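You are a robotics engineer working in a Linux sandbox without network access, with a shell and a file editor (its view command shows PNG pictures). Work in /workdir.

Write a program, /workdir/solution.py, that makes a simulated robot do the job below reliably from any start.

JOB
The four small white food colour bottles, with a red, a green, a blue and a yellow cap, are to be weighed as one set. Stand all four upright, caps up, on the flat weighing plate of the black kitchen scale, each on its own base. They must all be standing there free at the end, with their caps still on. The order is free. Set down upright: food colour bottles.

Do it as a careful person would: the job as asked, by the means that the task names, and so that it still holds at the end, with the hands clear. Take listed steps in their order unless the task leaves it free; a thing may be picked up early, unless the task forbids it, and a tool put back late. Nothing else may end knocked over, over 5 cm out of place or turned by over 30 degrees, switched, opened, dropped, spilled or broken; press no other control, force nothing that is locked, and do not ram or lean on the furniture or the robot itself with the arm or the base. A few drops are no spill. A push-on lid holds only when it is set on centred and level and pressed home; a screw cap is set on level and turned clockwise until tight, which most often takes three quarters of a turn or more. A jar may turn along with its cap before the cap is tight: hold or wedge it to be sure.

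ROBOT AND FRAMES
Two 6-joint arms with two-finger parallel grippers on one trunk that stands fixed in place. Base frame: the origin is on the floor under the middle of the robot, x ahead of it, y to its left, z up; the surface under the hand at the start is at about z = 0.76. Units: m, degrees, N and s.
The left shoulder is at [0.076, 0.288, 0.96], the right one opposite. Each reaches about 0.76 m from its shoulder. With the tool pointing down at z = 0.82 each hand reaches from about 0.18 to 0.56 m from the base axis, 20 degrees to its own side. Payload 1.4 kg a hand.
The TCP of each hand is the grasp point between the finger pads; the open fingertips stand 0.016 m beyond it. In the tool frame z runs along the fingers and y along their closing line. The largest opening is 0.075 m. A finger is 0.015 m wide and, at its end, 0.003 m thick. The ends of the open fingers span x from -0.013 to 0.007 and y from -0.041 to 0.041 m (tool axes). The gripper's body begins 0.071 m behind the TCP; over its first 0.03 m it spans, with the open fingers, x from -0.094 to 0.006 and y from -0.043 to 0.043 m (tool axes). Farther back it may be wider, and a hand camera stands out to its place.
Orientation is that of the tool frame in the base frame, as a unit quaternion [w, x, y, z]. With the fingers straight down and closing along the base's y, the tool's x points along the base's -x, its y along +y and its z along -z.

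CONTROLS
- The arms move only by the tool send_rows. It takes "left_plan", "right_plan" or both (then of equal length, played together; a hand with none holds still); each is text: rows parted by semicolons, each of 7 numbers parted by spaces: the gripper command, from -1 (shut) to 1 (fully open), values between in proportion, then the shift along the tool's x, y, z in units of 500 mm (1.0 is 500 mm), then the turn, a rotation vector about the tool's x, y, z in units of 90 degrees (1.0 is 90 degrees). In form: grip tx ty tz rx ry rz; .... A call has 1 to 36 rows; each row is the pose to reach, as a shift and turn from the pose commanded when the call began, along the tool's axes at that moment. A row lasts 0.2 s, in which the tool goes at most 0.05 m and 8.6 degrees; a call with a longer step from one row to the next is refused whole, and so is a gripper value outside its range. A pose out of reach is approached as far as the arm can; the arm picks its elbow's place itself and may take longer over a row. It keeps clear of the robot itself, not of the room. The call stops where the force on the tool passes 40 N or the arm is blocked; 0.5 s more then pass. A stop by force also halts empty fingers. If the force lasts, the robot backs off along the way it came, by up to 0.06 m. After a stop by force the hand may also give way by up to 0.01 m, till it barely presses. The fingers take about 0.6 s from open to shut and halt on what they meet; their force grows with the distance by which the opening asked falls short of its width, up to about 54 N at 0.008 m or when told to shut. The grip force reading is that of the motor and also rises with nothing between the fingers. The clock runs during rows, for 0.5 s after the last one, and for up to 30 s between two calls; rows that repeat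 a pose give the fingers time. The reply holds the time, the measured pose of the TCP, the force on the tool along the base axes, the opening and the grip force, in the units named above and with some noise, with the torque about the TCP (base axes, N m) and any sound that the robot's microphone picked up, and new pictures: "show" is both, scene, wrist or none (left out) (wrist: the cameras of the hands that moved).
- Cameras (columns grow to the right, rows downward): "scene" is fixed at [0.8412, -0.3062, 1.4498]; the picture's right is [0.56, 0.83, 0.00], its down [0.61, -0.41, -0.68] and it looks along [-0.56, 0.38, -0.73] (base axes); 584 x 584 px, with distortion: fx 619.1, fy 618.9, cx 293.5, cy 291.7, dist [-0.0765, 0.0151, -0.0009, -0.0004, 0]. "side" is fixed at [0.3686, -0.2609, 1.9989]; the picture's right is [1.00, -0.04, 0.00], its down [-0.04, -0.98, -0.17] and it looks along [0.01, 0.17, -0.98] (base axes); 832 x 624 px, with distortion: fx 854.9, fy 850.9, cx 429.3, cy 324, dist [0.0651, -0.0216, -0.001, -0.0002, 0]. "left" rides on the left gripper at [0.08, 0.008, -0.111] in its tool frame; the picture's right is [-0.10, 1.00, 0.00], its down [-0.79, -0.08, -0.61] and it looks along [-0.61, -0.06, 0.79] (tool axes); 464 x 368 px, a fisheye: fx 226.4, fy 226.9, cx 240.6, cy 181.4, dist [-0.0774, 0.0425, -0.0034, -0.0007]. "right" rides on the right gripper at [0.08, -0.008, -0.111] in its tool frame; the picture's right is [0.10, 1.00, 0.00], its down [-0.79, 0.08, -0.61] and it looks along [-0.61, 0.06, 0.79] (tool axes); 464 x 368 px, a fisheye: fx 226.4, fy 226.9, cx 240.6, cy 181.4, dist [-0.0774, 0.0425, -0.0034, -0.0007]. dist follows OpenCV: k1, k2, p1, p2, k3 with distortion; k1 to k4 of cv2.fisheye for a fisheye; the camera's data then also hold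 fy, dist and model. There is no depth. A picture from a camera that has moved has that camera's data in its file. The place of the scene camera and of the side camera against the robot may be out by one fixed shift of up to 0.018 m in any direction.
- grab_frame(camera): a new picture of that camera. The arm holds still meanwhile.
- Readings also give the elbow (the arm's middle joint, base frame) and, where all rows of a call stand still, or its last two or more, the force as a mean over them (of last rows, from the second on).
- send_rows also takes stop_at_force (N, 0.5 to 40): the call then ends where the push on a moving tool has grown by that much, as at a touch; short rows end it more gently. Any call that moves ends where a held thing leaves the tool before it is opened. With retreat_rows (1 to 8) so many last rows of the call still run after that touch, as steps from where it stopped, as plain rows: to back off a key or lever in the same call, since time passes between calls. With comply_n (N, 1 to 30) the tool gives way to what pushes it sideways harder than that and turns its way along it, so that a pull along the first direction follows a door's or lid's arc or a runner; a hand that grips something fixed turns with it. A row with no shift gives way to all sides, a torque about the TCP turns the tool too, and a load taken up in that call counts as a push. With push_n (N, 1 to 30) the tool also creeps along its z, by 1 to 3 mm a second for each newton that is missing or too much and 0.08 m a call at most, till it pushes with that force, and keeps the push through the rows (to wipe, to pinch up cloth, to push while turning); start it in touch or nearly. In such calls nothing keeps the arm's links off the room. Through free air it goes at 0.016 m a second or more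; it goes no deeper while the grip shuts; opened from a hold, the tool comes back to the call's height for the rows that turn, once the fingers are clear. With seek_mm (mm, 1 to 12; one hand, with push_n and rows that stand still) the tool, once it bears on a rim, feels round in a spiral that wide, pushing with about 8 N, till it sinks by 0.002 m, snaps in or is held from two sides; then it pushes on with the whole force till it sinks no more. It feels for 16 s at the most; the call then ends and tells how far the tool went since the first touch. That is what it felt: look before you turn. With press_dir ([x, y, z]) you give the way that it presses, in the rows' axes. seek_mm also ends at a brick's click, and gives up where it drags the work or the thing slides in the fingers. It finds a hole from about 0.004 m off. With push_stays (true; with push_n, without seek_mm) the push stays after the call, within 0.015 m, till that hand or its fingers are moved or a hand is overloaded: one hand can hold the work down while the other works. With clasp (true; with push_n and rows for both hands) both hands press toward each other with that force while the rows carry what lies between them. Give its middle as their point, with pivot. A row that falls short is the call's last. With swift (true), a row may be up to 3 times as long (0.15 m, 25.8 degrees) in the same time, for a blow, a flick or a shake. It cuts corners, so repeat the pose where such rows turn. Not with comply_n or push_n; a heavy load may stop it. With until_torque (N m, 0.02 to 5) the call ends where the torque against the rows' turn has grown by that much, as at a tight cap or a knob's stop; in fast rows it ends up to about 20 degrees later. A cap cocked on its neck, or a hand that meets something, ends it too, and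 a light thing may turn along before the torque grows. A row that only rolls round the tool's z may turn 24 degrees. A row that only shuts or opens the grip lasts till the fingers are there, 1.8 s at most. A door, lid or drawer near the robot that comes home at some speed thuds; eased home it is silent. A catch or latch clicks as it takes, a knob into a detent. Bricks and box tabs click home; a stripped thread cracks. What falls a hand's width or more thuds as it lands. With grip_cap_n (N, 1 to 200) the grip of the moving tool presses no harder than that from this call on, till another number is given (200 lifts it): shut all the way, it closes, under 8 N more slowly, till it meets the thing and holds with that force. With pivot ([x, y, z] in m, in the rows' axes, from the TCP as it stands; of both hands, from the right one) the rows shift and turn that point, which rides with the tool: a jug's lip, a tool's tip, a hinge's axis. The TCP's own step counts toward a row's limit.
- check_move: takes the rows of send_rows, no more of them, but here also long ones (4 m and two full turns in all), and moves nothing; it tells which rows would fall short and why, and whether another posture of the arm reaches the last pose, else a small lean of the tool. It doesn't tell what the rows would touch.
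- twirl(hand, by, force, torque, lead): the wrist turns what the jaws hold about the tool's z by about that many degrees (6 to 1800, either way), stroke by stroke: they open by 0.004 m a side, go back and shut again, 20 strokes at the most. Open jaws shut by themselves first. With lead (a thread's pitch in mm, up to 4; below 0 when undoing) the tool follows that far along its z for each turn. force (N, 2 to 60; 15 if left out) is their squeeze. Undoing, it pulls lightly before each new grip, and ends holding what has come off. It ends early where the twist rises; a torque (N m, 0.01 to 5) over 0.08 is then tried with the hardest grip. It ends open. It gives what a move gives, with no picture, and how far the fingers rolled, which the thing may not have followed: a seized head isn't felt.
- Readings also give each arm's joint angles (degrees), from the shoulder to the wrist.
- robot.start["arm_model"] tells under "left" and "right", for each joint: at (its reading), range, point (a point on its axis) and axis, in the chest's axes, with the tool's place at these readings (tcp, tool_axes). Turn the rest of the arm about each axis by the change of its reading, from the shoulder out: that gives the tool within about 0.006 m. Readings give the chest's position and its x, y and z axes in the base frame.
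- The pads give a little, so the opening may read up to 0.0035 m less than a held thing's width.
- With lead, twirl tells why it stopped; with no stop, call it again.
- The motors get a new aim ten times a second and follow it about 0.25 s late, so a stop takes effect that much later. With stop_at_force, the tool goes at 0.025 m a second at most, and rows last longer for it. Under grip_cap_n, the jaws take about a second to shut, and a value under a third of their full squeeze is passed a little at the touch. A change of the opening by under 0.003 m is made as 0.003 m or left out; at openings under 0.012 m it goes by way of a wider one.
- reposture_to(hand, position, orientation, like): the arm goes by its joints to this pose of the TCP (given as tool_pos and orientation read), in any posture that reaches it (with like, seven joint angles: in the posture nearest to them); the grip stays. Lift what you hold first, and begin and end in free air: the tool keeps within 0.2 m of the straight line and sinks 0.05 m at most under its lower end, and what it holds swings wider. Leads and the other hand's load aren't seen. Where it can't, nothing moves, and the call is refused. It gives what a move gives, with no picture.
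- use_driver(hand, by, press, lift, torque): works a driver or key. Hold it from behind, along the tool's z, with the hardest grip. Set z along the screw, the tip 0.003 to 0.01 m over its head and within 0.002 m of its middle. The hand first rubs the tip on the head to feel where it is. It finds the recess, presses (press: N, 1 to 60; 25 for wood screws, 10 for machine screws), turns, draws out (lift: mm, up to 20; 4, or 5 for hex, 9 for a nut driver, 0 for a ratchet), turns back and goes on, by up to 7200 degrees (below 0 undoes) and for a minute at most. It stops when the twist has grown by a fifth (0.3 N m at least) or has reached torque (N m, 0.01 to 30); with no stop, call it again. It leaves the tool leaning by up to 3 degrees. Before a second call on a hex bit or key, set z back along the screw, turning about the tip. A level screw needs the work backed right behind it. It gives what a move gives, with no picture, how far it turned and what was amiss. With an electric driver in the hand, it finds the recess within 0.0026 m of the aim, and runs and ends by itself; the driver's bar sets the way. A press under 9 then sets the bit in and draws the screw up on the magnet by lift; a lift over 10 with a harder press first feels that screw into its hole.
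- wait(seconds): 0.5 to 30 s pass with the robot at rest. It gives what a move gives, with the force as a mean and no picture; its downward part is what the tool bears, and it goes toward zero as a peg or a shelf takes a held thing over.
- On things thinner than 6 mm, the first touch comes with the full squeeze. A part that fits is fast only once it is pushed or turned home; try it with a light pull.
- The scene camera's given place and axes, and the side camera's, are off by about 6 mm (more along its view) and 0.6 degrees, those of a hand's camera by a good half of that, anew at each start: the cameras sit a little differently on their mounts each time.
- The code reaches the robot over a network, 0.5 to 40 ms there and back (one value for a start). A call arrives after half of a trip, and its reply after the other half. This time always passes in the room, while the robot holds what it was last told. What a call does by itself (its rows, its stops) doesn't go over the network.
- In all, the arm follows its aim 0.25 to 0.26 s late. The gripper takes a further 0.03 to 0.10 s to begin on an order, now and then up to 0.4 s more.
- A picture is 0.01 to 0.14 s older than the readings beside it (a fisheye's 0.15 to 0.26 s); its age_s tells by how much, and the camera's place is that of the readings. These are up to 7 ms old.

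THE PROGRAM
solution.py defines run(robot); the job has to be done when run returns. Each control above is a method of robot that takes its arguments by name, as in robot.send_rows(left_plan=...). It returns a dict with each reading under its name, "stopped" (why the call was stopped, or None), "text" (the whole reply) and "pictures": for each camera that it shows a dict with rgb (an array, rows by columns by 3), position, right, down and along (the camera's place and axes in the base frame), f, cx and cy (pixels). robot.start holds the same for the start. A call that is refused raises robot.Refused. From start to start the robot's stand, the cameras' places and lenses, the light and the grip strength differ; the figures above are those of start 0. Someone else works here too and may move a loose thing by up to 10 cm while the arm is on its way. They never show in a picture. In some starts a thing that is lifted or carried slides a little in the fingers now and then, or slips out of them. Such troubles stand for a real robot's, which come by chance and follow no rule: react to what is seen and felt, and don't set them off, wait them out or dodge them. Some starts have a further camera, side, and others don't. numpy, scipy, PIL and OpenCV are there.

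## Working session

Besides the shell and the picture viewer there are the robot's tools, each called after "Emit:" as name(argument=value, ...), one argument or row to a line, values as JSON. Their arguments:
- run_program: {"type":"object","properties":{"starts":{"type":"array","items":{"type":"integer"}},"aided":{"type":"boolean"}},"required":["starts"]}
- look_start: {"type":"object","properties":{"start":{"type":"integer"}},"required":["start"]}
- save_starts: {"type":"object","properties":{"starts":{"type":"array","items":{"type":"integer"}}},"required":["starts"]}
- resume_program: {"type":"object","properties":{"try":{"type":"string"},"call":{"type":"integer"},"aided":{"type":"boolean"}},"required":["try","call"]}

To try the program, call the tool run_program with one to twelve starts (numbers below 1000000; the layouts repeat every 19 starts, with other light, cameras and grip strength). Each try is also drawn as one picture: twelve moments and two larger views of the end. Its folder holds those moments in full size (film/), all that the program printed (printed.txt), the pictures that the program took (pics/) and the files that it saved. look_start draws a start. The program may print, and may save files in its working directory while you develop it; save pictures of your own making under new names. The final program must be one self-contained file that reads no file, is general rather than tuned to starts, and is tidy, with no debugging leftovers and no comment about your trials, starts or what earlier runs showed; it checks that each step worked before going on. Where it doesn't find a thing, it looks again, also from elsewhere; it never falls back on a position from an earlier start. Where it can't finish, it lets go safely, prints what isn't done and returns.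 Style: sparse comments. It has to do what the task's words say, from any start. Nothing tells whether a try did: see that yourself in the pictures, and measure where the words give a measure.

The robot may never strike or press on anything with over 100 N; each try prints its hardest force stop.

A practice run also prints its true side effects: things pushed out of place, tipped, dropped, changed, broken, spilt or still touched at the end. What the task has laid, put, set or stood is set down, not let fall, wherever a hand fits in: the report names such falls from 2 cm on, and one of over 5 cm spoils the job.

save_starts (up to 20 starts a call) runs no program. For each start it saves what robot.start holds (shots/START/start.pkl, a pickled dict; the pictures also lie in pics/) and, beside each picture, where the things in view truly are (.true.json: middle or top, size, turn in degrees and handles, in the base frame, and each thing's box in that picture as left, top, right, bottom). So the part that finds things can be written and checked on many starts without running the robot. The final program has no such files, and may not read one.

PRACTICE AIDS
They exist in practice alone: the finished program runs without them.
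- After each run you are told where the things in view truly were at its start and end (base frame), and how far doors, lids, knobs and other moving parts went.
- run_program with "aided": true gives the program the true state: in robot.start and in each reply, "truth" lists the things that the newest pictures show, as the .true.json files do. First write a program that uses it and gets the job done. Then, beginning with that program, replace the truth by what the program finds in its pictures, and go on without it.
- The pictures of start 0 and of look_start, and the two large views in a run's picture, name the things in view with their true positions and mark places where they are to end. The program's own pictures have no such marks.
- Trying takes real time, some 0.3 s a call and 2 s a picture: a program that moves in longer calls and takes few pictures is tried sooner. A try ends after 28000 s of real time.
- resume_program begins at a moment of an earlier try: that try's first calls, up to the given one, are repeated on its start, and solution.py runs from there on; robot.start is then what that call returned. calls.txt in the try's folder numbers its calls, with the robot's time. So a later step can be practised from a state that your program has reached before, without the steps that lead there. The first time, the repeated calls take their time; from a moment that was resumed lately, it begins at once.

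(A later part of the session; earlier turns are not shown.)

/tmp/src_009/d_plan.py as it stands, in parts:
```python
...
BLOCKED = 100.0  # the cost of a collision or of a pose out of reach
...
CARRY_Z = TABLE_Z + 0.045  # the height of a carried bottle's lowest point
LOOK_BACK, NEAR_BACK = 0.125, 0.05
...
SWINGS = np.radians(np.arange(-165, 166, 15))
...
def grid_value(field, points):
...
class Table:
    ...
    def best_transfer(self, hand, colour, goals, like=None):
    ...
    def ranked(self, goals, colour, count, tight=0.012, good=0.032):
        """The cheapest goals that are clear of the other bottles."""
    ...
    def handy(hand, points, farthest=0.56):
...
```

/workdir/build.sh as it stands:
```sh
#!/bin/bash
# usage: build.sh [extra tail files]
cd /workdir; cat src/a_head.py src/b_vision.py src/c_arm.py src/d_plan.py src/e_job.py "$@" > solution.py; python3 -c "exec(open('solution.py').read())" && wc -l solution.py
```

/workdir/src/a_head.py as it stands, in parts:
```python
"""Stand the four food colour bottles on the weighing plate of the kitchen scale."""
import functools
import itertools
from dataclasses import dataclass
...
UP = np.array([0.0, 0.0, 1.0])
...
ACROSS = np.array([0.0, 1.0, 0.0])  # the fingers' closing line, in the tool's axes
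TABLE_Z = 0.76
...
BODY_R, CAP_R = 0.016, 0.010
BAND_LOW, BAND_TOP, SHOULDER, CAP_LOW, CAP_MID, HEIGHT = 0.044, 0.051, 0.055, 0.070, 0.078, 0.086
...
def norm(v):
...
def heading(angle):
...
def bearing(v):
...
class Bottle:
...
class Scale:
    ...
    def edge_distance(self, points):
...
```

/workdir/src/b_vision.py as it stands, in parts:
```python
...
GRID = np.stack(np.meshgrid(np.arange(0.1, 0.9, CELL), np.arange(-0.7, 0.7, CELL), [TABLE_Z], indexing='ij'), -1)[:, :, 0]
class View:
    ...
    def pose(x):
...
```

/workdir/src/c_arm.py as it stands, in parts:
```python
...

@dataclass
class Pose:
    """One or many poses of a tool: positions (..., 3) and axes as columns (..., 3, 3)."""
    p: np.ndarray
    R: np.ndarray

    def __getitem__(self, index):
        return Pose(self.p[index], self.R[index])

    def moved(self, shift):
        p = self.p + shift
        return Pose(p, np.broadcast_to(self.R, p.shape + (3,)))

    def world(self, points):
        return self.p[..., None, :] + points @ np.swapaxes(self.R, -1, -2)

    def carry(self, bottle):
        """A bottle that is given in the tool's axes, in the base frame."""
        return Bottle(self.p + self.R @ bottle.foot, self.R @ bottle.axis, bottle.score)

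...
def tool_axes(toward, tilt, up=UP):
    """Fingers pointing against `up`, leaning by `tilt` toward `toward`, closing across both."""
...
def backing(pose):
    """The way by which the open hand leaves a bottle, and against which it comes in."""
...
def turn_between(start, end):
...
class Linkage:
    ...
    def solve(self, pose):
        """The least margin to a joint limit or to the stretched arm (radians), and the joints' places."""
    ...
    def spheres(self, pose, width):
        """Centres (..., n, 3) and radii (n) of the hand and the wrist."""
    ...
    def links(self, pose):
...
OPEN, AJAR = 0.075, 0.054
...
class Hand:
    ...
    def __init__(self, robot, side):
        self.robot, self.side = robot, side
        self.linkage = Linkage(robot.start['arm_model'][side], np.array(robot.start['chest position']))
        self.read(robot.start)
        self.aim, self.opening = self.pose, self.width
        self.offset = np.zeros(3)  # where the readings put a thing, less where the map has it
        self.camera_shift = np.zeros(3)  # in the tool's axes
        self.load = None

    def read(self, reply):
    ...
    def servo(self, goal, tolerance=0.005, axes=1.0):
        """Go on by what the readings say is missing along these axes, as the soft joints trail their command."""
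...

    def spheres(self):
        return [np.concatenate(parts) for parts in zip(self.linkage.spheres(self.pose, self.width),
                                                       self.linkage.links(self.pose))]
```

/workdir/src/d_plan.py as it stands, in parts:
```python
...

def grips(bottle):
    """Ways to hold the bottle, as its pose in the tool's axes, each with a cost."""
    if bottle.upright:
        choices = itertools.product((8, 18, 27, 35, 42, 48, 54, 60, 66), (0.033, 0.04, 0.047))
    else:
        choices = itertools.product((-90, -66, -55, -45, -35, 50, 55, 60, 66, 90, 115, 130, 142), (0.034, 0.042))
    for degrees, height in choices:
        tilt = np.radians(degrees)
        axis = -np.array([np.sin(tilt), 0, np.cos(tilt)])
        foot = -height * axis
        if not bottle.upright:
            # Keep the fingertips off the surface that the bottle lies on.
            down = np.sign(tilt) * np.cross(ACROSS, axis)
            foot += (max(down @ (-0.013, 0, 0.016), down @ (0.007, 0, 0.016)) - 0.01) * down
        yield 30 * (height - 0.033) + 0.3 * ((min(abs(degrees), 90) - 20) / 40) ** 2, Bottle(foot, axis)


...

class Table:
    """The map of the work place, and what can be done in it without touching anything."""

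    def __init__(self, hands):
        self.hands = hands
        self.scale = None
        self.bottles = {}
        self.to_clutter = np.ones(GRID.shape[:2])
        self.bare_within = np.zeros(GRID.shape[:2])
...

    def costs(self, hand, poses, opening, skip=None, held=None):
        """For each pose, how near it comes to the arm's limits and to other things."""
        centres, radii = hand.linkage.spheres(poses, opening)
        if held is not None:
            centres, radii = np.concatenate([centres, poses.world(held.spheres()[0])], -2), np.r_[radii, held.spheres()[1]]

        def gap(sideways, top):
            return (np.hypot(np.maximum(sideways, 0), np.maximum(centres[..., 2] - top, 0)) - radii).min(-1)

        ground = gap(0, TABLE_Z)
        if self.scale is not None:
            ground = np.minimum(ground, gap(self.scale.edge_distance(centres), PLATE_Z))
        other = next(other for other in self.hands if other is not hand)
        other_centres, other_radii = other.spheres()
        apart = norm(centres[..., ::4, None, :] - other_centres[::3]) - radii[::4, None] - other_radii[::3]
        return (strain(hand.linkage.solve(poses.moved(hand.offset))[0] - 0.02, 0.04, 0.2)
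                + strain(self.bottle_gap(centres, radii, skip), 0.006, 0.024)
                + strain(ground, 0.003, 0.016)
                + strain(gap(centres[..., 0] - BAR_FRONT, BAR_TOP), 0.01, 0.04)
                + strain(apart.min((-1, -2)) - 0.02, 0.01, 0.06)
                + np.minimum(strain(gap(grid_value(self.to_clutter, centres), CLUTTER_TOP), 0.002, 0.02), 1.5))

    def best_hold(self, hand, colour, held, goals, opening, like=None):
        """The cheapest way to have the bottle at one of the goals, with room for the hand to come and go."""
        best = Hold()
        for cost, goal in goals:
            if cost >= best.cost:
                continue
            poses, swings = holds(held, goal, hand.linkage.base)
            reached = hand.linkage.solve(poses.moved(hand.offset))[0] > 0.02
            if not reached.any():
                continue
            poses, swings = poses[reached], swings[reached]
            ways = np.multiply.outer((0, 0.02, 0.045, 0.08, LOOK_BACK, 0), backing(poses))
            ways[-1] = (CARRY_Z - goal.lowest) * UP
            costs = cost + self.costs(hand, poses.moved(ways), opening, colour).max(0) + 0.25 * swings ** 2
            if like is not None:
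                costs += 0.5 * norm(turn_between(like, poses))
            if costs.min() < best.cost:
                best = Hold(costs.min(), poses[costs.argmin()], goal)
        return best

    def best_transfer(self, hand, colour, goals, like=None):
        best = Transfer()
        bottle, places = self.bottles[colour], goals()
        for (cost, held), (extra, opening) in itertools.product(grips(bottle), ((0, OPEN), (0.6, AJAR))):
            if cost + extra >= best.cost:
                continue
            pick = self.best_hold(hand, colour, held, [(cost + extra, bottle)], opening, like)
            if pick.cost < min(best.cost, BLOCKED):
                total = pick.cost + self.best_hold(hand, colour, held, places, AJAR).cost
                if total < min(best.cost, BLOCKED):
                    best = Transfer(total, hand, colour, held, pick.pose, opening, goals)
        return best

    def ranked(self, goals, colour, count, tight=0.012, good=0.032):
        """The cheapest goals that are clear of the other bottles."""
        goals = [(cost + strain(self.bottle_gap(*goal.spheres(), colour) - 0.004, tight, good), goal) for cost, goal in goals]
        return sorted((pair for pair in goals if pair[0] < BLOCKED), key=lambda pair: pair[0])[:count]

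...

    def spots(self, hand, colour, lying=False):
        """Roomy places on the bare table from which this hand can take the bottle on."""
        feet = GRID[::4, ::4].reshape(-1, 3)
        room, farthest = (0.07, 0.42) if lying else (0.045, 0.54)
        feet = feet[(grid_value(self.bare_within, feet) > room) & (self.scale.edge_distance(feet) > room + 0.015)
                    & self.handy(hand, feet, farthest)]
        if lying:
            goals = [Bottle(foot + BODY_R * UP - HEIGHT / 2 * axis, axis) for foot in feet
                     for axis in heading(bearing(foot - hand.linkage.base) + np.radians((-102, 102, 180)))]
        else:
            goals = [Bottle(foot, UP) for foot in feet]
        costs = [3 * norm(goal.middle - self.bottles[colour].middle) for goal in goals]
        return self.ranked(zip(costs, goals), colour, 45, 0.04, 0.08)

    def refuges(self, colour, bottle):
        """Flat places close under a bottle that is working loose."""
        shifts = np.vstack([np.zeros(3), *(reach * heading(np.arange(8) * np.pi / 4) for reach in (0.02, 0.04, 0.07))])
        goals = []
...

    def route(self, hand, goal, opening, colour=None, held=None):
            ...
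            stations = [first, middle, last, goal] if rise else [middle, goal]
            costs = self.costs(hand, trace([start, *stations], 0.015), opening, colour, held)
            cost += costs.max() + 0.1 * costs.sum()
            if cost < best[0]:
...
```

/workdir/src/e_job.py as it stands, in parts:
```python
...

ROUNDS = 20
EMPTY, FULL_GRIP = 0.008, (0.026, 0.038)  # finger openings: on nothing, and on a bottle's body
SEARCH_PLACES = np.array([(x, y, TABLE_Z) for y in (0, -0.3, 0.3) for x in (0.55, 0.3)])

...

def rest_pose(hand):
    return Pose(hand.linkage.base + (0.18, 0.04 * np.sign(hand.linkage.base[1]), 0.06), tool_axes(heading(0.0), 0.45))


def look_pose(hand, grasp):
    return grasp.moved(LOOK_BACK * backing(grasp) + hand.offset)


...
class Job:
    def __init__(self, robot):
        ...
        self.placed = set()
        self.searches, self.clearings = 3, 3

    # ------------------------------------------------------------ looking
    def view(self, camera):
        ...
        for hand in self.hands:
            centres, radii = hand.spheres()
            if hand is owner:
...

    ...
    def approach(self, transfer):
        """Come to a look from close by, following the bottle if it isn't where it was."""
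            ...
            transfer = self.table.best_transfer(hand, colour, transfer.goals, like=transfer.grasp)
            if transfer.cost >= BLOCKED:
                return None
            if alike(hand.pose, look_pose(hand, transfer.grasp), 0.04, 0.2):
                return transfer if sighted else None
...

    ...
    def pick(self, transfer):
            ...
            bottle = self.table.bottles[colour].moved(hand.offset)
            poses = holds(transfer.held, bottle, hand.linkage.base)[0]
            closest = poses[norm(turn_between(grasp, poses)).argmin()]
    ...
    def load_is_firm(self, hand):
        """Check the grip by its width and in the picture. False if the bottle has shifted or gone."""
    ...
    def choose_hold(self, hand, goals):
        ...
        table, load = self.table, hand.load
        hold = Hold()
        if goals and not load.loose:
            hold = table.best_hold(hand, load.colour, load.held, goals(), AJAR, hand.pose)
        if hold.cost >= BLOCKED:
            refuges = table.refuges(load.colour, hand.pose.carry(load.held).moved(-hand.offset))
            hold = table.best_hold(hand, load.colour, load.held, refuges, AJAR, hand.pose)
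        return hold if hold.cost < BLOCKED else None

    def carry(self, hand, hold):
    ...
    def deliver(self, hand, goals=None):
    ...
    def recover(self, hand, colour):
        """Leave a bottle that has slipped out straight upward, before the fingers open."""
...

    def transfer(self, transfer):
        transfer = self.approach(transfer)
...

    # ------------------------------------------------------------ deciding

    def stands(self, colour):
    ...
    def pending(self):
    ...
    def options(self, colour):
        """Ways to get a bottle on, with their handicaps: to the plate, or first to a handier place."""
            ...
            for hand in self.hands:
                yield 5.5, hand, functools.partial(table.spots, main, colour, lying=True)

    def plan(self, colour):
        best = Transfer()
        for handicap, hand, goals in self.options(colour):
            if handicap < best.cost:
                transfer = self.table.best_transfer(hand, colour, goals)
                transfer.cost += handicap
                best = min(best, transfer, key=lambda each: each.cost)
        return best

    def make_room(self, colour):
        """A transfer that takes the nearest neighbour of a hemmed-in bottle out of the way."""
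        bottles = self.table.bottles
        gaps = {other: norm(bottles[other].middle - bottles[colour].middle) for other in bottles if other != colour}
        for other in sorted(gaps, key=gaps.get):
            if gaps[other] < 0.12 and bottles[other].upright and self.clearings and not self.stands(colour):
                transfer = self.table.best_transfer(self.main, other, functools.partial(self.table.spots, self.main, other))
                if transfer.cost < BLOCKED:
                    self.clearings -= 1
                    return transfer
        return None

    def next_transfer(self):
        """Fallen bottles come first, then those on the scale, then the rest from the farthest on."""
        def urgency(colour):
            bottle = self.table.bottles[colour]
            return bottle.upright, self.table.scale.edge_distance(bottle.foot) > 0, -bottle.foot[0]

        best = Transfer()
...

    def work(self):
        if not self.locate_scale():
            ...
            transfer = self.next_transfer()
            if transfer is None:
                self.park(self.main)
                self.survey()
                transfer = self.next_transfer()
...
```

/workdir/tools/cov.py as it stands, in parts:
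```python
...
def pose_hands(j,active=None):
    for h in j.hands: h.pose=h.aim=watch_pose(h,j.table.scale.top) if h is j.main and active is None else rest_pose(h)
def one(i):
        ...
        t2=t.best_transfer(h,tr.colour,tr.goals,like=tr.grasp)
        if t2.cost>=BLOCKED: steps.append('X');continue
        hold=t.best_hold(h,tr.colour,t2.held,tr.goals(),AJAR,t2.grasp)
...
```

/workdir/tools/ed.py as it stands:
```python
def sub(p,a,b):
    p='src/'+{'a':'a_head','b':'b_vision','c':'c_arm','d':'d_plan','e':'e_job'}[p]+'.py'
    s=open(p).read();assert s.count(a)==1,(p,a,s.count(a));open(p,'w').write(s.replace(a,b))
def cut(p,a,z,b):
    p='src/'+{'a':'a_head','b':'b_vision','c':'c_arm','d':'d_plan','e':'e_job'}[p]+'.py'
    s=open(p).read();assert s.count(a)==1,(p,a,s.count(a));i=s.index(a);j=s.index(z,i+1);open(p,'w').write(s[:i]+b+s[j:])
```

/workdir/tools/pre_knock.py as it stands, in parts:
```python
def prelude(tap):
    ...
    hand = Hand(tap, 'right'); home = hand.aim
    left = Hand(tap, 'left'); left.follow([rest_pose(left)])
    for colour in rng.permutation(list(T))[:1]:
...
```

```bash
cd /workdir && cp -r src src_v1 && cat > /tmp/e1.py <<'EOF'
exec(open('tools/ed.py').read())
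cut('d','def grips(bottle):','@dataclass\nclass Hold:','''def grip(degrees, height, upright):
    """A bottle in the tool's axes, when the fingers lean so far from its axis and hold it at this height."""
    tilt = np.radians(degrees)
    axis = -np.array([np.sin(tilt), 0, np.cos(tilt)])
    foot = -height * axis
    if not upright:
        # Keep the fingertips off the surface that the bottle lies on.
        down = np.sign(tilt) * np.cross(ACROSS, axis)
        foot += (max(down @ (-0.013, 0, 0.016), down @ (0.007, 0, 0.016)) - 0.01) * down
    return Bottle(foot, axis)


def grips(bottle):
    """The ways to hold the bottle, each with a cost."""
    if bottle.upright:
        choices = itertools.product((8, 18, 27, 35, 42, 48, 54, 60, 66), (0.033, 0.04, 0.047))
    else:
        choices = itertools.product((-90, -66, -55, -45, -35, 50, 55, 60, 66, 90, 115, 130, 142), (0.034, 0.042))
    for degrees, height in choices:
        cost = 30 * (height - 0.033) + 0.3 * ((min(abs(degrees), 90) - 20) / 40) ** 2
        yield cost, grip(degrees, height, bottle.upright)


def holds(held, goals, base):
    """The tool poses (goals, swings) that have the held bottle at the goals, and their swings from the arm's plane."""
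    tilt = np.arctan2(-held.axis[0], -held.axis[2])
    feet, axes = np.array([[goal.foot] for goal in goals]), np.array([[goal.axis] for goal in goals])
    if goals[0].upright:
        swings, toward = SWINGS, heading(bearing(feet - base) + SWINGS)
    else:
        swings, toward = np.zeros(1), -np.sign(tilt) * UP
    R = tool_axes(toward, tilt, axes)
    return Pose(feet - R @ held.foot, R), swings


''')
cut('d','    def best_hold(','    def best_transfer(','''    def access(self, hand, poses, opening, colour, levels=TABLE_Z):
        """The cost of each pose, with the ways by which the hand comes and goes, empty or loaded."""
        ways = np.multiply.outer((0, 0.02, 0.045, 0.08, LOOK_BACK, 0), backing(poses))
        ways[-1] = np.multiply.outer(CARRY_Z - levels, UP)
        return self.costs(hand, poses.moved(ways), opening, colour).max(0)

    def best_hold(self, hand, colour, held, goals, opening, like=None, limit=BLOCKED):
        """The cheapest way to have the bottle at one of the goals, if any costs less than the limit."""
        best = Hold(limit)
        if not goals:
            return best
        costs, goals = zip(*goals)
        poses, swings = holds(held, goals, hand.linkage.base)
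        which, swing = np.nonzero(hand.linkage.solve(poses.moved(hand.offset))[0] > 0.02)
        poses, costs = poses[which, swing], np.array(costs)[which] + 0.25 * swings[swing] ** 2
        if like is not None and len(which):
            costs += 0.5 * norm(turn_between(like, poses))
        order = np.argsort(costs)[:600]
        for first in range(0, len(order), 24):
            batch = order[first:first + 24]
            if costs[batch[0]] >= best.cost:
                break
            levels = np.array([goals[index].lowest for index in which[batch]])
            totals = costs[batch] + self.access(hand, poses[batch], opening, colour, levels)
            if totals.min() < best.cost:
                index = batch[totals.argmin()]
                best = Hold(totals.min(), poses[index], goals[which[index]])
        return best

''')
cut('d','    def best_transfer(','    def ranked(','''    def best_transfer(self, hand, colour, goals, like=None, limit=BLOCKED):
        """The cheapest way for this hand to take the bottle to one of the goals, or None."""
        best = None
        bottle, places = self.bottles[colour], functools.cache(goals)
        for (cost, held), (extra, opening) in itertools.product(grips(bottle), ((0, OPEN), (0.6, AJAR))):
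            pick = self.best_hold(hand, colour, held, [(cost + extra, bottle)], opening, like, limit)
            place = pick and self.best_hold(hand, colour, held, places(), AJAR, limit=limit - pick.cost)
            if place:
                limit = pick.cost + place.cost
                best = Transfer(limit, hand, colour, held, pick.pose, opening, goals)
        return best

''')
sub('d','''        best = Hold(limit)
        if not goals:
            return best
''','''        if not goals:
            return None
''')
sub('d','''        order = np.argsort(costs)[:600]
''','''        order, best = np.argsort(costs)[:600], None
''')
sub('d','if costs[batch[0]] >= best.cost:','if costs[batch[0]] >= limit:')
sub('d','''            if totals.min() < best.cost:
                index = batch[totals.argmin()]
                best = Hold(totals.min(), poses[index], goals[which[index]])
''','''            if totals.min() < limit:
                limit, index = totals.min(), batch[totals.argmin()]
                best = Hold(limit, poses[index], goals[which[index]])
''')
cut('d','@dataclass\nclass Hold:','class Table:','''@dataclass
class Hold:
    cost: float
    pose: Pose
    goal: Bottle


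@dataclass
class Transfer:
    cost: float
    hand: Hand
    colour: str
    held: Bottle
    grasp: Pose
    opening: float
    goals: object  # a function that lists (cost, place) from the map as it then is


''')
cut('d','    def spots(','    def refuges(','''    def bare_places(self, hand, room, farthest):
        places = GRID[::4, ::4].reshape(-1, 3)
        return places[(grid_value(self.bare_within, places) > room) & (self.scale.edge_distance(places) > room + 0.015)
                      & self.handy(hand, places, farthest)]

    def spots(self, hand, colour):
        """Roomy places to stand the bottle on the table, from which this hand can take it on."""
        goals = [Bottle(foot, UP) for foot in self.bare_places(hand, 0.045, 0.54)]
        costs = [3 * norm(goal.middle - self.bottles[colour].middle) for goal in goals]
        return self.ranked(zip(costs, goals), colour, None, 0.04, 0.08)

    def beds(self, colour):
        """Ways to lay a fallen bottle on the table so that one of the hands can then stand it up."""
        beds = []
        for hand in self.hands:
            goals = [Bottle(place + BODY_R * UP - HEIGHT / 2 * axis, axis) for place in self.bare_places(hand, 0.05, 0.52)
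                     for axis in heading(bearing(place - hand.linkage.base) + np.radians((-140, -108, 108, 140, 180)))]
            if goals:
                grasps = holds(grip(-45, 0.034, False), goals, hand.linkage.base)[0][:, 0]
                beds += [(2 * cost + 3 * norm(goal.middle - self.bottles[colour].middle), goal)
                         for cost, goal in zip(self.access(hand, grasps, OPEN, colour), goals)]
        return self.ranked(beds, colour, None, 0.02, 0.05)

''')
sub('d','''        other = next(other for other in self.hands if other is not hand)
        other_centres, other_radii = other.spheres()
''','''        other = next(other for other in self.hands if other is not hand)
        other_centres, other_radii = other.spheres(other.pose if moving else other.rest)
''')
sub('d','''    def costs(self, hand, poses, opening, skip=None, held=None):
        """For each pose, how near it comes to the arm's limits and to other things."""''','''    def costs(self, hand, poses, opening, skip=None, held=None, moving=False):
        """For each pose, how near it comes to the arm's limits and to other things. Plans take the other hand as parked."""''')
sub('d','opening, colour, held)\n            cost +=','opening, colour, held, moving=True)\n            cost +=')
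sub('c','''    def spheres(self):
        return [np.concatenate(parts) for parts in zip(self.linkage.spheres(self.pose, self.width),
                                                       self.linkage.links(self.pose))]''','''    def spheres(self, pose):
        return [np.concatenate(parts) for parts in zip(self.linkage.spheres(pose, self.width), self.linkage.links(pose))]''')
sub('c','''        self.read(robot.start)
''','''        base = self.linkage.base
        self.rest = Pose(base + (0.18, 0.04 * np.sign(base[1]), 0.06), tool_axes(heading(0.0), 0.45))
        self.read(robot.start)
''')
cut('e','def rest_pose(','def look_pose(','')
sub('e','rest_pose(hand)','hand.rest')
sub('e','hand.spheres()','hand.spheres(hand.pose)')
sub('e','''            if transfer.cost >= BLOCKED:
                return None
            if alike''','''            if transfer is None:
                return None
            if alike''')
sub('e','holds(transfer.held, bottle, hand.linkage.base)[0]','holds(transfer.held, [bottle], hand.linkage.base)[0][0]')
sub('e','''        hold = Hold()
        if goals and not load.loose:
            hold = table.best_hold(hand, load.colour, load.held, goals(), AJAR, hand.pose)
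        if hold.cost >= BLOCKED:
            refuges = table.refuges(load.colour, hand.pose.carry(load.held).moved(-hand.offset))
            hold = table.best_hold(hand, load.colour, load.held, refuges, AJAR, hand.pose)
        return hold if hold.cost < BLOCKED else None
''','''        places = goals() if goals and not load.loose else []
        refuges = table.refuges(load.colour, hand.pose.carry(load.held).moved(-hand.offset))
        return (table.best_hold(hand, load.colour, load.held, places, AJAR, hand.pose)
                or table.best_hold(hand, load.colour, load.held, refuges, AJAR, hand.pose))
''')
sub('e','functools.partial(table.spots, main, colour, lying=True)','functools.partial(table.beds, colour)')
cut('e','    def plan(self, colour):','    def make_room(','''    def plan(self, colour):
        best, limit = None, BLOCKED
        for handicap, hand, goals in self.options(colour):
            transfer = self.table.best_transfer(hand, colour, goals, limit=limit - handicap)
            if transfer:
                transfer.cost += handicap
                best, limit = transfer, transfer.cost
        return best

''')
sub('e','''                if transfer.cost < BLOCKED:
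                    self.clearings''','''                if transfer:
                    self.clearings''')
cut('e','        best = Transfer()\n        for colour in sorted(self.pending()','    def work(','''        awkward = []
        for colour in sorted(self.pending(), key=urgency):
            transfer = self.plan(colour)
            if transfer and transfer.cost < 10:
                return transfer
            if not self.table.bottles[colour].upright and (clearing := self.make_room(colour)):
                return clearing
            awkward += [transfer] if transfer else []
        if awkward:
            return min(awkward, key=lambda transfer: transfer.cost)
        return next(filter(None, map(self.make_room, self.pending())), None)

''')
EOF
python3 /tmp/e1.py && sed -i 's/rest_pose(h)/h.rest/; s/if t2.cost>=BLOCKED:/if t2 is None:/' tools/cov.py && sed -i 's/rest_pose(left)/left.rest/' tools/pre_knock.py && time python3 tools/cov.py 150 60
```

```text
ok 145 of 150 mean steps 1.61 cpu 2.2
{'red': '43/43', 'green': '42/42', 'blue': '36/36', 'yellow': '24/29'}
27 yellow [ 654 -124  776] -64 bR48:0 gR27:0 rR18:0
36 yellow [603 -49 776] 66 gR27:0 rR18:0
39 yellow [ 651 -111  776] -70 bR48:0 gR27:0 rR18:0
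120 yellow [647 -34 776] 55 bR54:2 bR27:0 gR35:0 rR18:0
145 yellow [517 -59 776] 137 bR42:0 gR27:0 gR18:1 gR27:0 rR8:0 rR27:1 rR8:0
real	2m52.376s
user	5m30.659s
sys	0m5.857s
```

```bash
cd /workdir && python3 - <<'EOF'
import pickle,collections
res=pickle.load(open('/tmp/covres.pkl','rb'))
print(collections.Counter(len(r[5]) for r in res))
for r in res:
    if len(r[5])>2 or any(float(s.split(':')[1])>4 for s in r[5] if ':' in s) or 'X' in r[5]: print(r[0],r[1],r[2],r[3],r[4],' '.join(r[5]),round(r[6]))
print(collections.Counter(s.split(':')[0][1:] for r in res for s in r[5] if s[0]==r[2][0]))
EOF
```

```text
Counter({1: 80, 2: 55, 4: 7, 3: 5, 6: 2, 9: 1})
5 True yellow [ 539 -162  776] -77 bR27:0 yL142L:3 yR-45:2 3
14 True green [ 372 -163  794] 51 bR27:1 gR90L:3 gL50:1 5
21 True blue [650  56 776] 47 gR27:0 rR18:0 bR142L:4 bL-45:1 2
27 False yellow [ 654 -124  776] -64 bR48:0 gR27:0 rR18:0 1
39 False yellow [ 651 -111  776] -70 bR48:0 gR27:0 rR18:0 1
48 True yellow [635 -11 776] 70 gR27:0 rR18:0 yR142L:5 yL-45:1 2
54 True yellow [678 -59 776] 28 gR27:0 rR18:0 yR130L:5 yL-45:1 3
66 True blue [647  54 776] 45 gR27:0 rR18:0 bR142L:5 bL-45:1 2
68 True green [ 303 -130  794] 171 gR-55:9 2
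81 True blue [ 613 -106  776] -20 yR42:1 bR130L:4 bL50:1 3
87 True yellow [668 -66 776] -7 bR48:1 bR27:0 gR27:0 rR18:0 yR142L:4 yL-45:1 3
90 True blue [676  35 776] -29 yR42:1 yR27:0 gR35:0 rR18:0 bL142L:3 bR-45:2 4
117 True blue [634 -12 776] 5 gR27:0 rR18:0 bR142L:3 bL-45:1 4
120 False yellow [647 -34 776] 55 bR54:2 bR27:0 gR35:0 rR18:0 2
135 True blue [618  12 776] 78 gR27:0 rR18:0 bR142L:5 bL-45:1 2
145 False yellow [517 -59 776] 137 bR42:0 gR27:0 gR18:1 gR27:0 rR8:0 rR27:1 rR8:0 rR27:1 rR8:0 5
Counter({'L-45': 47, 'R-45': 40, 'L50': 27, 'R130L': 24, 'R55': 10, 'R142L': 9, 'L130L': 7, 'R50': 7, 'L115L': 5, 'L55': 5, 'R115L': 5, 'R60': 4, 'L-90L': 3, 'L142L': 2, 'L-66L': 2, 'R-66L': 2, 'R-35': 2, 'R-90L': 2, 'L60': 1, 'R90L': 1, 'R-55': 1, 'L-55L': 1, 'R-55L': 1, 'L-35': 1})
```

```bash
cd /workdir && cat > /tmp/e2.py <<'EOF'
exec(open('tools/ed.py').read())
sub('a','import functools\n','import collections\nimport functools\n')
sub('e','''        self.searches, self.clearings = 3, 3
''','''        self.misses = collections.Counter()
        self.searches, self.clearings = 3, 3
''')
cut('e','    def transfer(self, transfer):','    # ------------------------------------------------------------ deciding','''    def transfer(self, plan):
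        hand, colour = plan.hand, plan.colour
        transfer = self.approach(plan)
        if not (transfer and self.pick(transfer)):
            self.misses[colour, hand, plan.goals.func] += 1
            return
        hand.servo(hand.pose.moved((CARRY_Z - self.table.bottles[colour].lowest) * UP), tolerance=0.008, axes=UP)
        self.load_is_firm(hand)
        if hand.load is None:
            self.recover(hand, colour)
        else:
            self.deliver(hand, transfer.goals)

''')
sub('e','''            transfer = self.table.best_transfer(hand, colour, goals, limit=limit - handicap)
''','''            handicap += 2 * self.misses[colour, hand, goals.func]
            transfer = self.table.best_transfer(hand, colour, goals, limit=limit - handicap)
''')
cut('e','    def make_room(','    def next_transfer(','''    def make_room(self, colour):
        """A transfer that takes away the nearest neighbour of a bottle which only its neighbours bar."""
        table, bottles = self.table, self.table.bottles
        table.bottles = {colour: bottles[colour]}
        alone = self.plan(colour)
        table.bottles = bottles
        if not (self.clearings and alone and alone.cost < AWKWARD) or self.stands(colour):
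            return None
        gaps = {other: norm(bottles[other].middle - bottles[colour].middle) for other in bottles if other != colour}
        for other in sorted(gaps, key=gaps.get):
            if gaps[other] < 0.12 and bottles[other].upright:
                transfer = table.best_transfer(self.main, other, functools.partial(table.spots, self.main, other))
                if transfer:
                    self.clearings -= 1
                    return transfer
        return None

''')
sub('e','transfer.cost < 10:','transfer.cost < AWKWARD:')
sub('e','ROUNDS = 20\n','ROUNDS = 20\nAWKWARD = 12.0  # a transfer of this cost waits until there is no other\n')
EOF
python3 /tmp/e2.py && python3 tools/cov.py 150 60 && ./build.sh tools/tail.py tools/pre_knock.py
```

```text
ok 145 of 150 mean steps 1.51 cpu 2.5
{'red': '43/43', 'green': '42/42', 'blue': '36/36', 'yellow': '24/29'}
27 yellow [ 654 -124  776] -64 bR48:0 gR27:0 rR18:0
36 yellow [603 -49 776] 66 gR27:0 rR18:0
39 yellow [ 651 -111  776] -70 bR48:0 gR27:0 rR18:0
120 yellow [647 -34 776] 55 bR54:1 gR35:0 rR18:0
145 yellow [517 -59 776] 137 bR42:0 gR27:0 rR18:0
1490 solution.py
```

Emit:
run_program(
  starts=[10,3,5,6,7,8,11,12],
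  aided=true,
)

```text
start 10: the program ran to its end; ended at 260 s after 215 calls; force stops 0; side effects: none; picture: runs/013_start10/film.png
truly, at the start (base frame, m): red food colour bottle middle [0.26, -0.01, 0.801], turned -90.0 degrees; kitchen scale pan top [0.368, -0.21, 0.778], turned -90.0 degrees; green food colour bottle middle [0.39, 0.03, 0.801], turned -90.0 degrees; blue food colour bottle middle [0.53, -0.01, 0.801], turned -90.0 degrees; yellow food colour bottle middle [0.53, -0.12, 0.801], turned -90.0 degrees; lid middle [0.39, 0.03, 0.838], turned -90.0 degrees; lid middle [0.26, -0.01, 0.838], turned -90.0 degrees; kitchen scale tare button middle [0.264, -0.265, 0.779], slid to -0.0 (shut 0.0, open 0.002); kitchen scale middle [0.35, -0.21, 0.769], turned -90.0 degrees; lid middle [0.53, -0.01, 0.838], turned -90.0 degrees; lid middle [0.53, -0.12, 0.838], turned -90.0 degrees; sponge middle [0.61, -0.27, 0.776]; dial middle [0.699, -0.105, 0.808], turned to 0.0 degrees (shut 0.0, open 355.0); kitchen timer middle [0.699, -0.105, 0.777], turned -90.0 degrees
truly, at the end (base frame, m): red food colour bottle middle [0.335, -0.175, 0.819], turned 103.0 degrees; kitchen scale pan top [0.368, -0.21, 0.778], turned -90.0 degrees; green food colour bottle middle [0.33, -0.247, 0.819], turned -111.0 degrees; blue food colour bottle middle [0.405, -0.18, 0.819], turned -87.0 degrees; yellow food colour bottle middle [0.402, -0.248, 0.819], turned -86.0 degrees; lid middle [0.33, -0.247, 0.856], turned -111.0 degrees; lid middle [0.402, -0.248, 0.856], turned -86.0 degrees; lid middle [0.335, -0.175, 0.856], turned 103.0 degrees; kitchen scale tare button middle [0.264, -0.265, 0.779], slid to -0.0 (shut 0.0, open 0.002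); lid middle [0.405, -0.18, 0.856], turned -87.0 degrees; kitchen scale middle [0.35, -0.21, 0.769], turned -90.0 degrees; paper gift bag middle [0.49, 0.631, 0.894]; piping template sheet middle [0.507, 0.634, 0.897], its own corners [[0.472, 0.717, 0.76], [0.539, 0.55, 0.76], [0.531, 0.547, 1.036], [0.464, 0.714, 1.036]], 15% lying open; sponge middle [0.61, -0.27, 0.776]
truly, parts that move: kitchen scale tare button slides from 0 (shut) to 2 (open) mm: -0 at the start, -0 to -0 on the way, -0 at the end; dial turns from 0 (shut) to 355 (open) degrees: 0 at the start, 0 to 0 on the way, 0 at the end; clamshell lid turns from 0 (shut) to 180 (open) degrees: 180 at the start, 180 to 180 on the way, 180 at the end; white mixer planetary hub turns from 0 (shut) to 360 (open) degrees: -0 at the start, -0 to -0 on the way, -0 at the end; white mixer whisk turns from 0 (shut) to 360 (open) degrees: 0 at the start, 0 to 0 on the way, 0 at the end
Done: all four bottles stand on the weighing plate.

start 3: the program ran to its end; ended at 434 s after 288 calls; force stops 0; side effects: colour blue tipped; picture: runs/013_start3/film.png
truly, at the start (base frame, m): red food colour bottle middle [0.36, 0.04, 0.801], turned -90.0 degrees; kitchen scale pan top [0.468, -0.16, 0.778], turned -90.0 degrees; green food colour bottle middle [0.49, 0.08, 0.801], turned -90.0 degrees; blue food colour bottle middle [0.63, 0.04, 0.801], turned -90.0 degrees; yellow food colour bottle middle [0.63, -0.07, 0.801], turned -90.0 degrees; lid middle [0.36, 0.04, 0.838], turned -90.0 degrees; lid middle [0.49, 0.08, 0.838], turned -90.0 degrees; kitchen scale tare button middle [0.364, -0.215, 0.779], slid to -0.0 (shut 0.0, open 0.002); kitchen scale middle [0.45, -0.16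, 0.769], turned -90.0 degrees; lid middle [0.63, 0.04, 0.838], turned -90.0 degrees; lid middle [0.63, -0.07, 0.838], turned -90.0 degrees
truly, at the end (base frame, m): red food colour bottle middle [0.437, -0.197, 0.819], turned -104.0 degrees; kitchen scale pan top [0.468, -0.16, 0.778], turned -90.0 degrees; green food colour bottle middle [0.504, -0.127, 0.819], turned -68.0 degrees; blue food colour bottle middle [0.675, -0.009, 0.776], turned 78.0 degrees; yellow food colour bottle middle [0.506, -0.194, 0.819], turned -124.0 degrees; lid middle [0.437, -0.197, 0.856], turned -104.0 degrees; kitchen scale tare button middle [0.364, -0.215, 0.779], slid to -0.0 (shut 0.0, open 0.002); lid middle [0.506, -0.194, 0.856], turned -124.0 degrees; kitchen scale middle [0.45, -0.16, 0.769], turned -90.0 degrees; lid middle [0.504, -0.127, 0.856], turned -68.0 degrees
truly, parts that move: kitchen scale tare button slides from 0 (shut) to 2 (open) mm: -0 at the start, -0 to -0 on the way, -0 at the end; dial turns from 0 (shut) to 355 (open) degrees: 0 at the start, 0 to 0 on the way, 0 at the end; white mixer whisk turns from 0 (shut) to 360 (open) degrees: 0 at the start, 0 to 0 on the way, 0 at the end; white mixer planetary hub turns from 0 (shut) to 360 (open) degrees: -0 at the start, -0 to -0 on the way, -0 at the end
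Not done: not standing on the weighing plate: blue.

start 5: the program ran to its end; ended at 201 s after 172 calls; force stops 0; side effects: none; picture: runs/013_start5/film.png
truly, at the start (base frame, m): red food colour bottle middle [0.31, 0.04, 0.801], turned -90.0 degrees; kitchen scale pan top [0.418, -0.16, 0.778], turned -90.0 degrees; green food colour bottle middle [0.44, 0.08, 0.801], turned -90.0 degrees; blue food colour bottle middle [0.58, 0.04, 0.801], turned -90.0 degrees; yellow food colour bottle middle [0.58, -0.07, 0.801], turned -90.0 degrees; lid middle [0.31, 0.04, 0.838], turned -90.0 degrees; lid middle [0.44, 0.08, 0.838], turned -90.0 degrees; kitchen scale tare button middle [0.314, -0.215, 0.779], slid to -0.0 (shut 0.0, open 0.002); kitchen scale middle [0.4, -0.16, 0.769], turned -90.0 degrees; lid middle [0.58, 0.04, 0.838], turned -90.0 degrees; lid middle [0.58, -0.07, 0.838], turned -90.0 degrees; sponge middle [0.66, -0.22, 0.776]
truly, at the end (base frame, m): red food colour bottle middle [0.383, -0.125, 0.819], turned -71.0 degrees; kitchen scale pan top [0.418, -0.16, 0.778], turned -90.0 degrees; green food colour bottle middle [0.387, -0.193, 0.819], turned -88.0 degrees; blue food colour bottle middle [0.458, -0.194, 0.819], turned -94.0 degrees; yellow food colour bottle middle [0.456, -0.123, 0.819], turned -110.0 degrees; lid middle [0.387, -0.193, 0.856], turned -88.0 degrees; kitchen scale tare button middle [0.314, -0.215, 0.779], slid to -0.0 (shut 0.0, open 0.002); lid middle [0.383, -0.125, 0.856], turned -71.0 degrees; lid middle [0.458, -0.194, 0.856], turned -94.0 degrees; kitchen scale middle [0.4, -0.16, 0.769], turned -90.0 degrees; lid middle [0.456, -0.123, 0.856], turned -110.0 degrees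; clamshell lid middle [0.534, 0.675, 1.026], turned to 180.0 degrees (shut 0.0, open 180.0)
truly, parts that move: kitchen scale tare button slides from 0 (shut) to 2 (open) mm: -0 at the start, -0 to -0 on the way, -0 at the end; clamshell lid turns from 0 (shut) to 180 (open) degrees: 180 at the start, 180 to 180 on the way, 180 at the end; dial turns from 0 (shut) to 355 (open) degrees: 0 at the start, 0 to 0 on the way, 0 at the end; white mixer planetary hub turns from 0 (shut) to 360 (open) degrees: -0 at the start, -0 to -0 on the way, -0 at the end
Done: all four bottles stand on the weighing plate.

start 6: the program ran to its end; ended at 134 s after 114 calls; force stops 0; side effects: colour blue tipped; picture: runs/013_start6/film.png
truly, at the start (base frame, m): red food colour bottle middle [0.36, 0.04, 0.801], turned -90.0 degrees; kitchen scale pan top [0.468, -0.16, 0.778], turned -90.0 degrees; green food colour bottle middle [0.49, 0.08, 0.801], turned -90.0 degrees; blue food colour bottle middle [0.63, 0.04, 0.801], turned -90.0 degrees; yellow food colour bottle middle [0.63, -0.07, 0.801], turned -90.0 degrees; lid middle [0.36, 0.04, 0.838], turned -90.0 degrees; kitchen scale tare button middle [0.364, -0.215, 0.779], slid to -0.0 (shut 0.0, open 0.002); lid middle [0.49, 0.08, 0.838], turned -90.0 degrees; kitchen scale middle [0.45, -0.16, 0.769], turned -90.0 degrees; lid middle [0.63, 0.04, 0.838], turned -90.0 degrees; lid middle [0.63, -0.07, 0.838], turned -90.0 degrees
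truly, at the end (base frame, m): red food colour bottle middle [0.432, -0.199, 0.819], turned -107.0 degrees; kitchen scale pan top [0.468, -0.16, 0.778], turned -90.0 degrees; green food colour bottle middle [0.508, -0.121, 0.819], turned -139.0 degrees; blue food colour bottle middle [0.667, 0.001, 0.776], turned -147.0 degrees; yellow food colour bottle middle [0.507, -0.197, 0.819], turned -82.0 degrees; lid middle [0.432, -0.199, 0.856], turned -107.0 degrees; kitchen scale tare button middle [0.364, -0.215, 0.779], slid to -0.0 (shut 0.0, open 0.002); lid middle [0.507, -0.197, 0.856], turned -82.0 degrees; kitchen scale middle [0.45, -0.16, 0.769], turned -90.0 degrees; lid middle [0.508, -0.121, 0.856], turned -139.0 degrees
truly, parts that move: kitchen scale tare button slides from 0 (shut) to 2 (open) mm: -0 at the start, -0 to -0 on the way, -0 at the end; dial turns from 0 (shut) to 355 (open) degrees: 0 at the start, 0 to 0 on the way, 0 at the end; white mixer planetary hub turns from 0 (shut) to 360 (open) degrees: -0 at the start, -0 to -0 on the way, -0 at the end; white mixer whisk turns from 0 (shut) to 360 (open) degrees: 0 at the start, 0 to 0 on the way, 0 at the end
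Not done: not standing on the weighing plate: blue.

start 7: the program ran to its end; ended at 168 s after 149 calls; force stops 0; side effects: none; picture: runs/013_start7/film.png
truly, at the start (base frame, m): red food colour bottle middle [0.26, -0.01, 0.801], turned -90.0 degrees; kitchen scale pan top [0.368, -0.21, 0.778], turned -90.0 degrees; green food colour bottle middle [0.39, 0.03, 0.801], turned -90.0 degrees; blue food colour bottle middle [0.53, -0.01, 0.801], turned -90.0 degrees; yellow food colour bottle middle [0.53, -0.12, 0.801], turned -90.0 degrees; lid middle [0.26, -0.01, 0.838], turned -90.0 degrees; lid middle [0.39, 0.03, 0.838], turned -90.0 degrees; kitchen scale tare button middle [0.264, -0.265, 0.779], slid to -0.0 (shut 0.0, open 0.002); kitchen scale middle [0.35, -0.21, 0.769], turned -90.0 degrees; lid middle [0.53, -0.01, 0.838], turned -90.0 degrees; lid middle [0.53, -0.12, 0.838], turned -90.0 degrees; sponge middle [0.61, -0.27, 0.776]
truly, at the end (base frame, m): red food colour bottle middle [0.336, -0.176, 0.819], turned -107.0 degrees; kitchen scale pan top [0.368, -0.21, 0.778], turned -90.0 degrees; green food colour bottle middle [0.329, -0.247, 0.819], turned -111.0 degrees; blue food colour bottle middle [0.401, -0.181, 0.819], turned -86.0 degrees; yellow food colour bottle middle [0.4, -0.248, 0.819], turned -85.0 degrees; lid middle [0.329, -0.247, 0.856], turned -111.0 degrees; lid middle [0.4, -0.248, 0.856], turned -85.0 degrees; lid middle [0.336, -0.176, 0.856], turned -107.0 degrees; kitchen scale tare button middle [0.264, -0.265, 0.779], slid to -0.0 (shut 0.0, open 0.002); lid middle [0.401, -0.181, 0.856], turned -86.0 degrees; kitchen scale middle [0.35, -0.21, 0.769], turned -90.0 degrees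; paper gift bag middle [0.49, 0.631, 0.894]; sponge middle [0.61, -0.27, 0.776]
truly, parts that move: kitchen scale tare button slides from 0 (shut) to 2 (open) mm: -0 at the start, -0 to -0 on the way, -0 at the end; dial turns from 0 (shut) to 355 (open) degrees: 0 at the start, 0 to 0 on the way, 0 at the end; clamshell lid turns from 0 (shut) to 180 (open) degrees: 180 at the start, 180 to 180 on the way, 180 at the end; white mixer planetary hub turns from 0 (shut) to 360 (open) degrees: -0 at the start, -0 to -0 on the way, -0 at the end; white mixer whisk turns from 0 (shut) to 360 (open) degrees: 0 at the start, 0 to 0 on the way, 0 at the end
Done: all four bottles stand on the weighing plate.

start 8: the program ran to its end; ended at 267 s after 216 calls; force stops 0; side effects: none; picture: runs/013_start8/film.png
truly, at the start (base frame, m): red food colour bottle middle [0.31, 0.04, 0.801], turned -90.0 degrees; kitchen scale pan top [0.418, -0.16, 0.778], turned -90.0 degrees; green food colour bottle middle [0.44, 0.08, 0.801], turned -90.0 degrees; blue food colour bottle middle [0.58, 0.04, 0.801], turned -90.0 degrees; yellow food colour bottle middle [0.58, -0.07, 0.801], turned -90.0 degrees; lid middle [0.31, 0.04, 0.838], turned -90.0 degrees; lid middle [0.44, 0.08, 0.838], turned -90.0 degrees; kitchen scale tare button middle [0.314, -0.215, 0.779], slid to -0.0 (shut 0.0, open 0.002); kitchen scale middle [0.4, -0.16, 0.769], turned -90.0 degrees; lid middle [0.58, 0.04, 0.838], turned -90.0 degrees; lid middle [0.58, -0.07, 0.838], turned -90.0 degrees; sponge middle [0.66, -0.22, 0.776]
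truly, at the end (base frame, m): red food colour bottle middle [0.381, -0.196, 0.819], turned -98.0 degrees; kitchen scale pan top [0.418, -0.16, 0.778], turned -90.0 degrees; green food colour bottle middle [0.386, -0.124, 0.819], turned 163.0 degrees; blue food colour bottle middle [0.458, -0.121, 0.819], turned -133.0 degrees; yellow food colour bottle middle [0.461, -0.192, 0.819], turned -88.0 degrees; lid middle [0.381, -0.196, 0.856], turned -98.0 degrees; kitchen scale tare button middle [0.314, -0.215, 0.779], slid to -0.0 (shut 0.0, open 0.002); lid middle [0.386, -0.124, 0.856], turned 163.0 degrees; lid middle [0.461, -0.192, 0.856], turned -88.0 degrees; kitchen scale middle [0.4, -0.16, 0.769], turned -90.0 degrees; lid middle [0.458, -0.121, 0.856], turned -133.0 degrees
truly, parts that move: kitchen scale tare button slides from 0 (shut) to 2 (open) mm: -0 at the start, -0 to -0 on the way, -0 at the end; dial turns from 0 (shut) to 355 (open) degrees: 0 at the start, 0 to 0 on the way, 0 at the end; white mixer whisk turns from 0 (shut) to 360 (open) degrees: 0 at the start, 0 to 0 on the way, 0 at the end; clamshell lid turns from 0 (shut) to 180 (open) degrees: 180 at the start, 180 to 180 on the way, 180 at the end; white mixer head turns from 0 (shut) to 52 (open) degrees: -0 at the start, -0 to -0 on the way, -0 at the end; white mixer planetary hub turns from 0 (shut) to 360 (open) degrees: -0 at the start, -0 to -0 on the way, -0 at the end
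Done: all four bottles stand on the weighing plate.

start 11: the program ran to its end; ended at 371 s after 247 calls; force stops 0; side effects: colour blue tipped; picture: runs/013_start11/film.png
truly, at the start (base frame, m): red food colour bottle middle [0.31, 0.04, 0.801], turned -90.0 degrees; kitchen scale pan top [0.418, -0.16, 0.778], turned -90.0 degrees; green food colour bottle middle [0.44, 0.08, 0.801], turned -90.0 degrees; blue food colour bottle middle [0.58, 0.04, 0.801], turned -90.0 degrees; yellow food colour bottle middle [0.58, -0.07, 0.801], turned -90.0 degrees; lid middle [0.31, 0.04, 0.838], turned -90.0 degrees; lid middle [0.44, 0.08, 0.838], turned -90.0 degrees; kitchen scale tare button middle [0.314, -0.215, 0.779], slid to -0.0 (shut 0.0, open 0.002); kitchen scale middle [0.4, -0.16, 0.769], turned -90.0 degrees; lid middle [0.58, 0.04, 0.838], turned -90.0 degrees; lid middle [0.58, -0.07, 0.838], turned -90.0 degrees; sponge middle [0.66, -0.22, 0.776]
truly, at the end (base frame, m): red food colour bottle middle [0.384, -0.196, 0.819], turned -111.0 degrees; kitchen scale pan top [0.418, -0.16, 0.778], turned -90.0 degrees; green food colour bottle middle [0.451, -0.125, 0.819], turned -81.0 degrees; blue food colour bottle middle [0.618, -0.001, 0.776], turned -147.0 degrees; yellow food colour bottle middle [0.452, -0.196, 0.819], turned -82.0 degrees; lid middle [0.384, -0.196, 0.856], turned -111.0 degrees; kitchen scale tare button middle [0.314, -0.215, 0.779], slid to -0.0 (shut 0.0, open 0.002); lid middle [0.452, -0.196, 0.856], turned -82.0 degrees; lid middle [0.451, -0.125, 0.856], turned -81.0 degrees; kitchen scale middle [0.4, -0.16, 0.769], turned -90.0 degrees; clamshell lid middle [0.534, 0.675, 1.026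], turned to 180.0 degrees (shut 0.0, open 180.0)
truly, parts that move: kitchen scale tare button slides from 0 (shut) to 2 (open) mm: -0 at the start, -0 to -0 on the way, -0 at the end; clamshell lid turns from 0 (shut) to 180 (open) degrees: 180 at the start, 180 to 180 on the way, 180 at the end; dial turns from 0 (shut) to 355 (open) degrees: 0 at the start, 0 to 0 on the way, 0 at the end; white mixer whisk turns from 0 (shut) to 360 (open) degrees: 0 at the start, 0 to 0 on the way, 0 at the end; white mixer planetary hub turns from 0 (shut) to 360 (open) degrees: -0 at the start, -0 to -0 on the way, -0 at the end
Not done: not standing on the weighing plate: blue.

start 12: the program ran to its end; ended at 231 s after 209 calls; force stops 0; side effects: none; picture: runs/013_start12/film.png
truly, at the start (base frame, m): red food colour bottle middle [0.26, -0.01, 0.801], turned -90.0 degrees; kitchen scale pan top [0.368, -0.21, 0.778], turned -90.0 degrees; green food colour bottle middle [0.39, 0.03, 0.801], turned -90.0 degrees; blue food colour bottle middle [0.53, -0.01, 0.801], turned -90.0 degrees; yellow food colour bottle middle [0.53, -0.12, 0.801], turned -90.0 degrees; lid middle [0.39, 0.03, 0.838], turned -90.0 degrees; lid middle [0.26, -0.01, 0.838], turned -90.0 degrees; kitchen scale tare button middle [0.264, -0.265, 0.779], slid to -0.0 (shut 0.0, open 0.002); lid middle [0.53, -0.01, 0.838], turned -90.0 degrees; kitchen scale middle [0.35, -0.21, 0.769], turned -90.0 degrees; lid middle [0.53, -0.12, 0.838], turned -90.0 degrees; sponge middle [0.61, -0.27, 0.776]; dial middle [0.699, -0.105, 0.808], turned to 0.0 degrees (shut 0.0, open 355.0); kitchen timer middle [0.699, -0.105, 0.777], turned -90.0 degrees
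truly, at the end (base frame, m): red food colour bottle middle [0.404, -0.179, 0.819], turned -50.0 degrees; kitchen scale pan top [0.368, -0.21, 0.778], turned -90.0 degrees; green food colour bottle middle [0.33, -0.179, 0.819], turned -144.0 degrees; blue food colour bottle middle [0.333, -0.246, 0.819], turned -105.0 degrees; yellow food colour bottle middle [0.408, -0.248, 0.819], turned -85.0 degrees; lid middle [0.333, -0.246, 0.856], turned -105.0 degrees; lid middle [0.33, -0.179, 0.856], turned -144.0 degrees; lid middle [0.408, -0.248, 0.856], turned -85.0 degrees; kitchen scale tare button middle [0.264, -0.265, 0.779], slid to -0.0 (shut 0.0, open 0.002); lid middle [0.404, -0.179, 0.856], turned -50.0 degrees; kitchen scale middle [0.35, -0.21, 0.769], turned -90.0 degrees; clamshell lid middle [0.484, 0.625, 1.026], turned to 180.0 degrees (shut 0.0, open 180.0); paper gift bag middle [0.49, 0.631, 0.894]; piping template sheet middle [0.507, 0.634, 0.897], its own corners [[0.472, 0.717, 0.76], [0.539, 0.55, 0.76], [0.531, 0.547, 1.036], [0.464, 0.714, 1.036]], 15% lying open; sponge middle [0.61, -0.27, 0.776]
truly, parts that move: kitchen scale tare button slides from 0 (shut) to 2 (open) mm: -0 at the start, -0 to -0 on the way, -0 at the end; dial turns from 0 (shut) to 355 (open) degrees: 0 at the start, 0 to 0 on the way, 0 at the end; clamshell lid turns from 0 (shut) to 180 (open) degrees: 180 at the start, 180 to 180 on the way, 180 at the end
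Done: all four bottles stand on the weighing plate.
```

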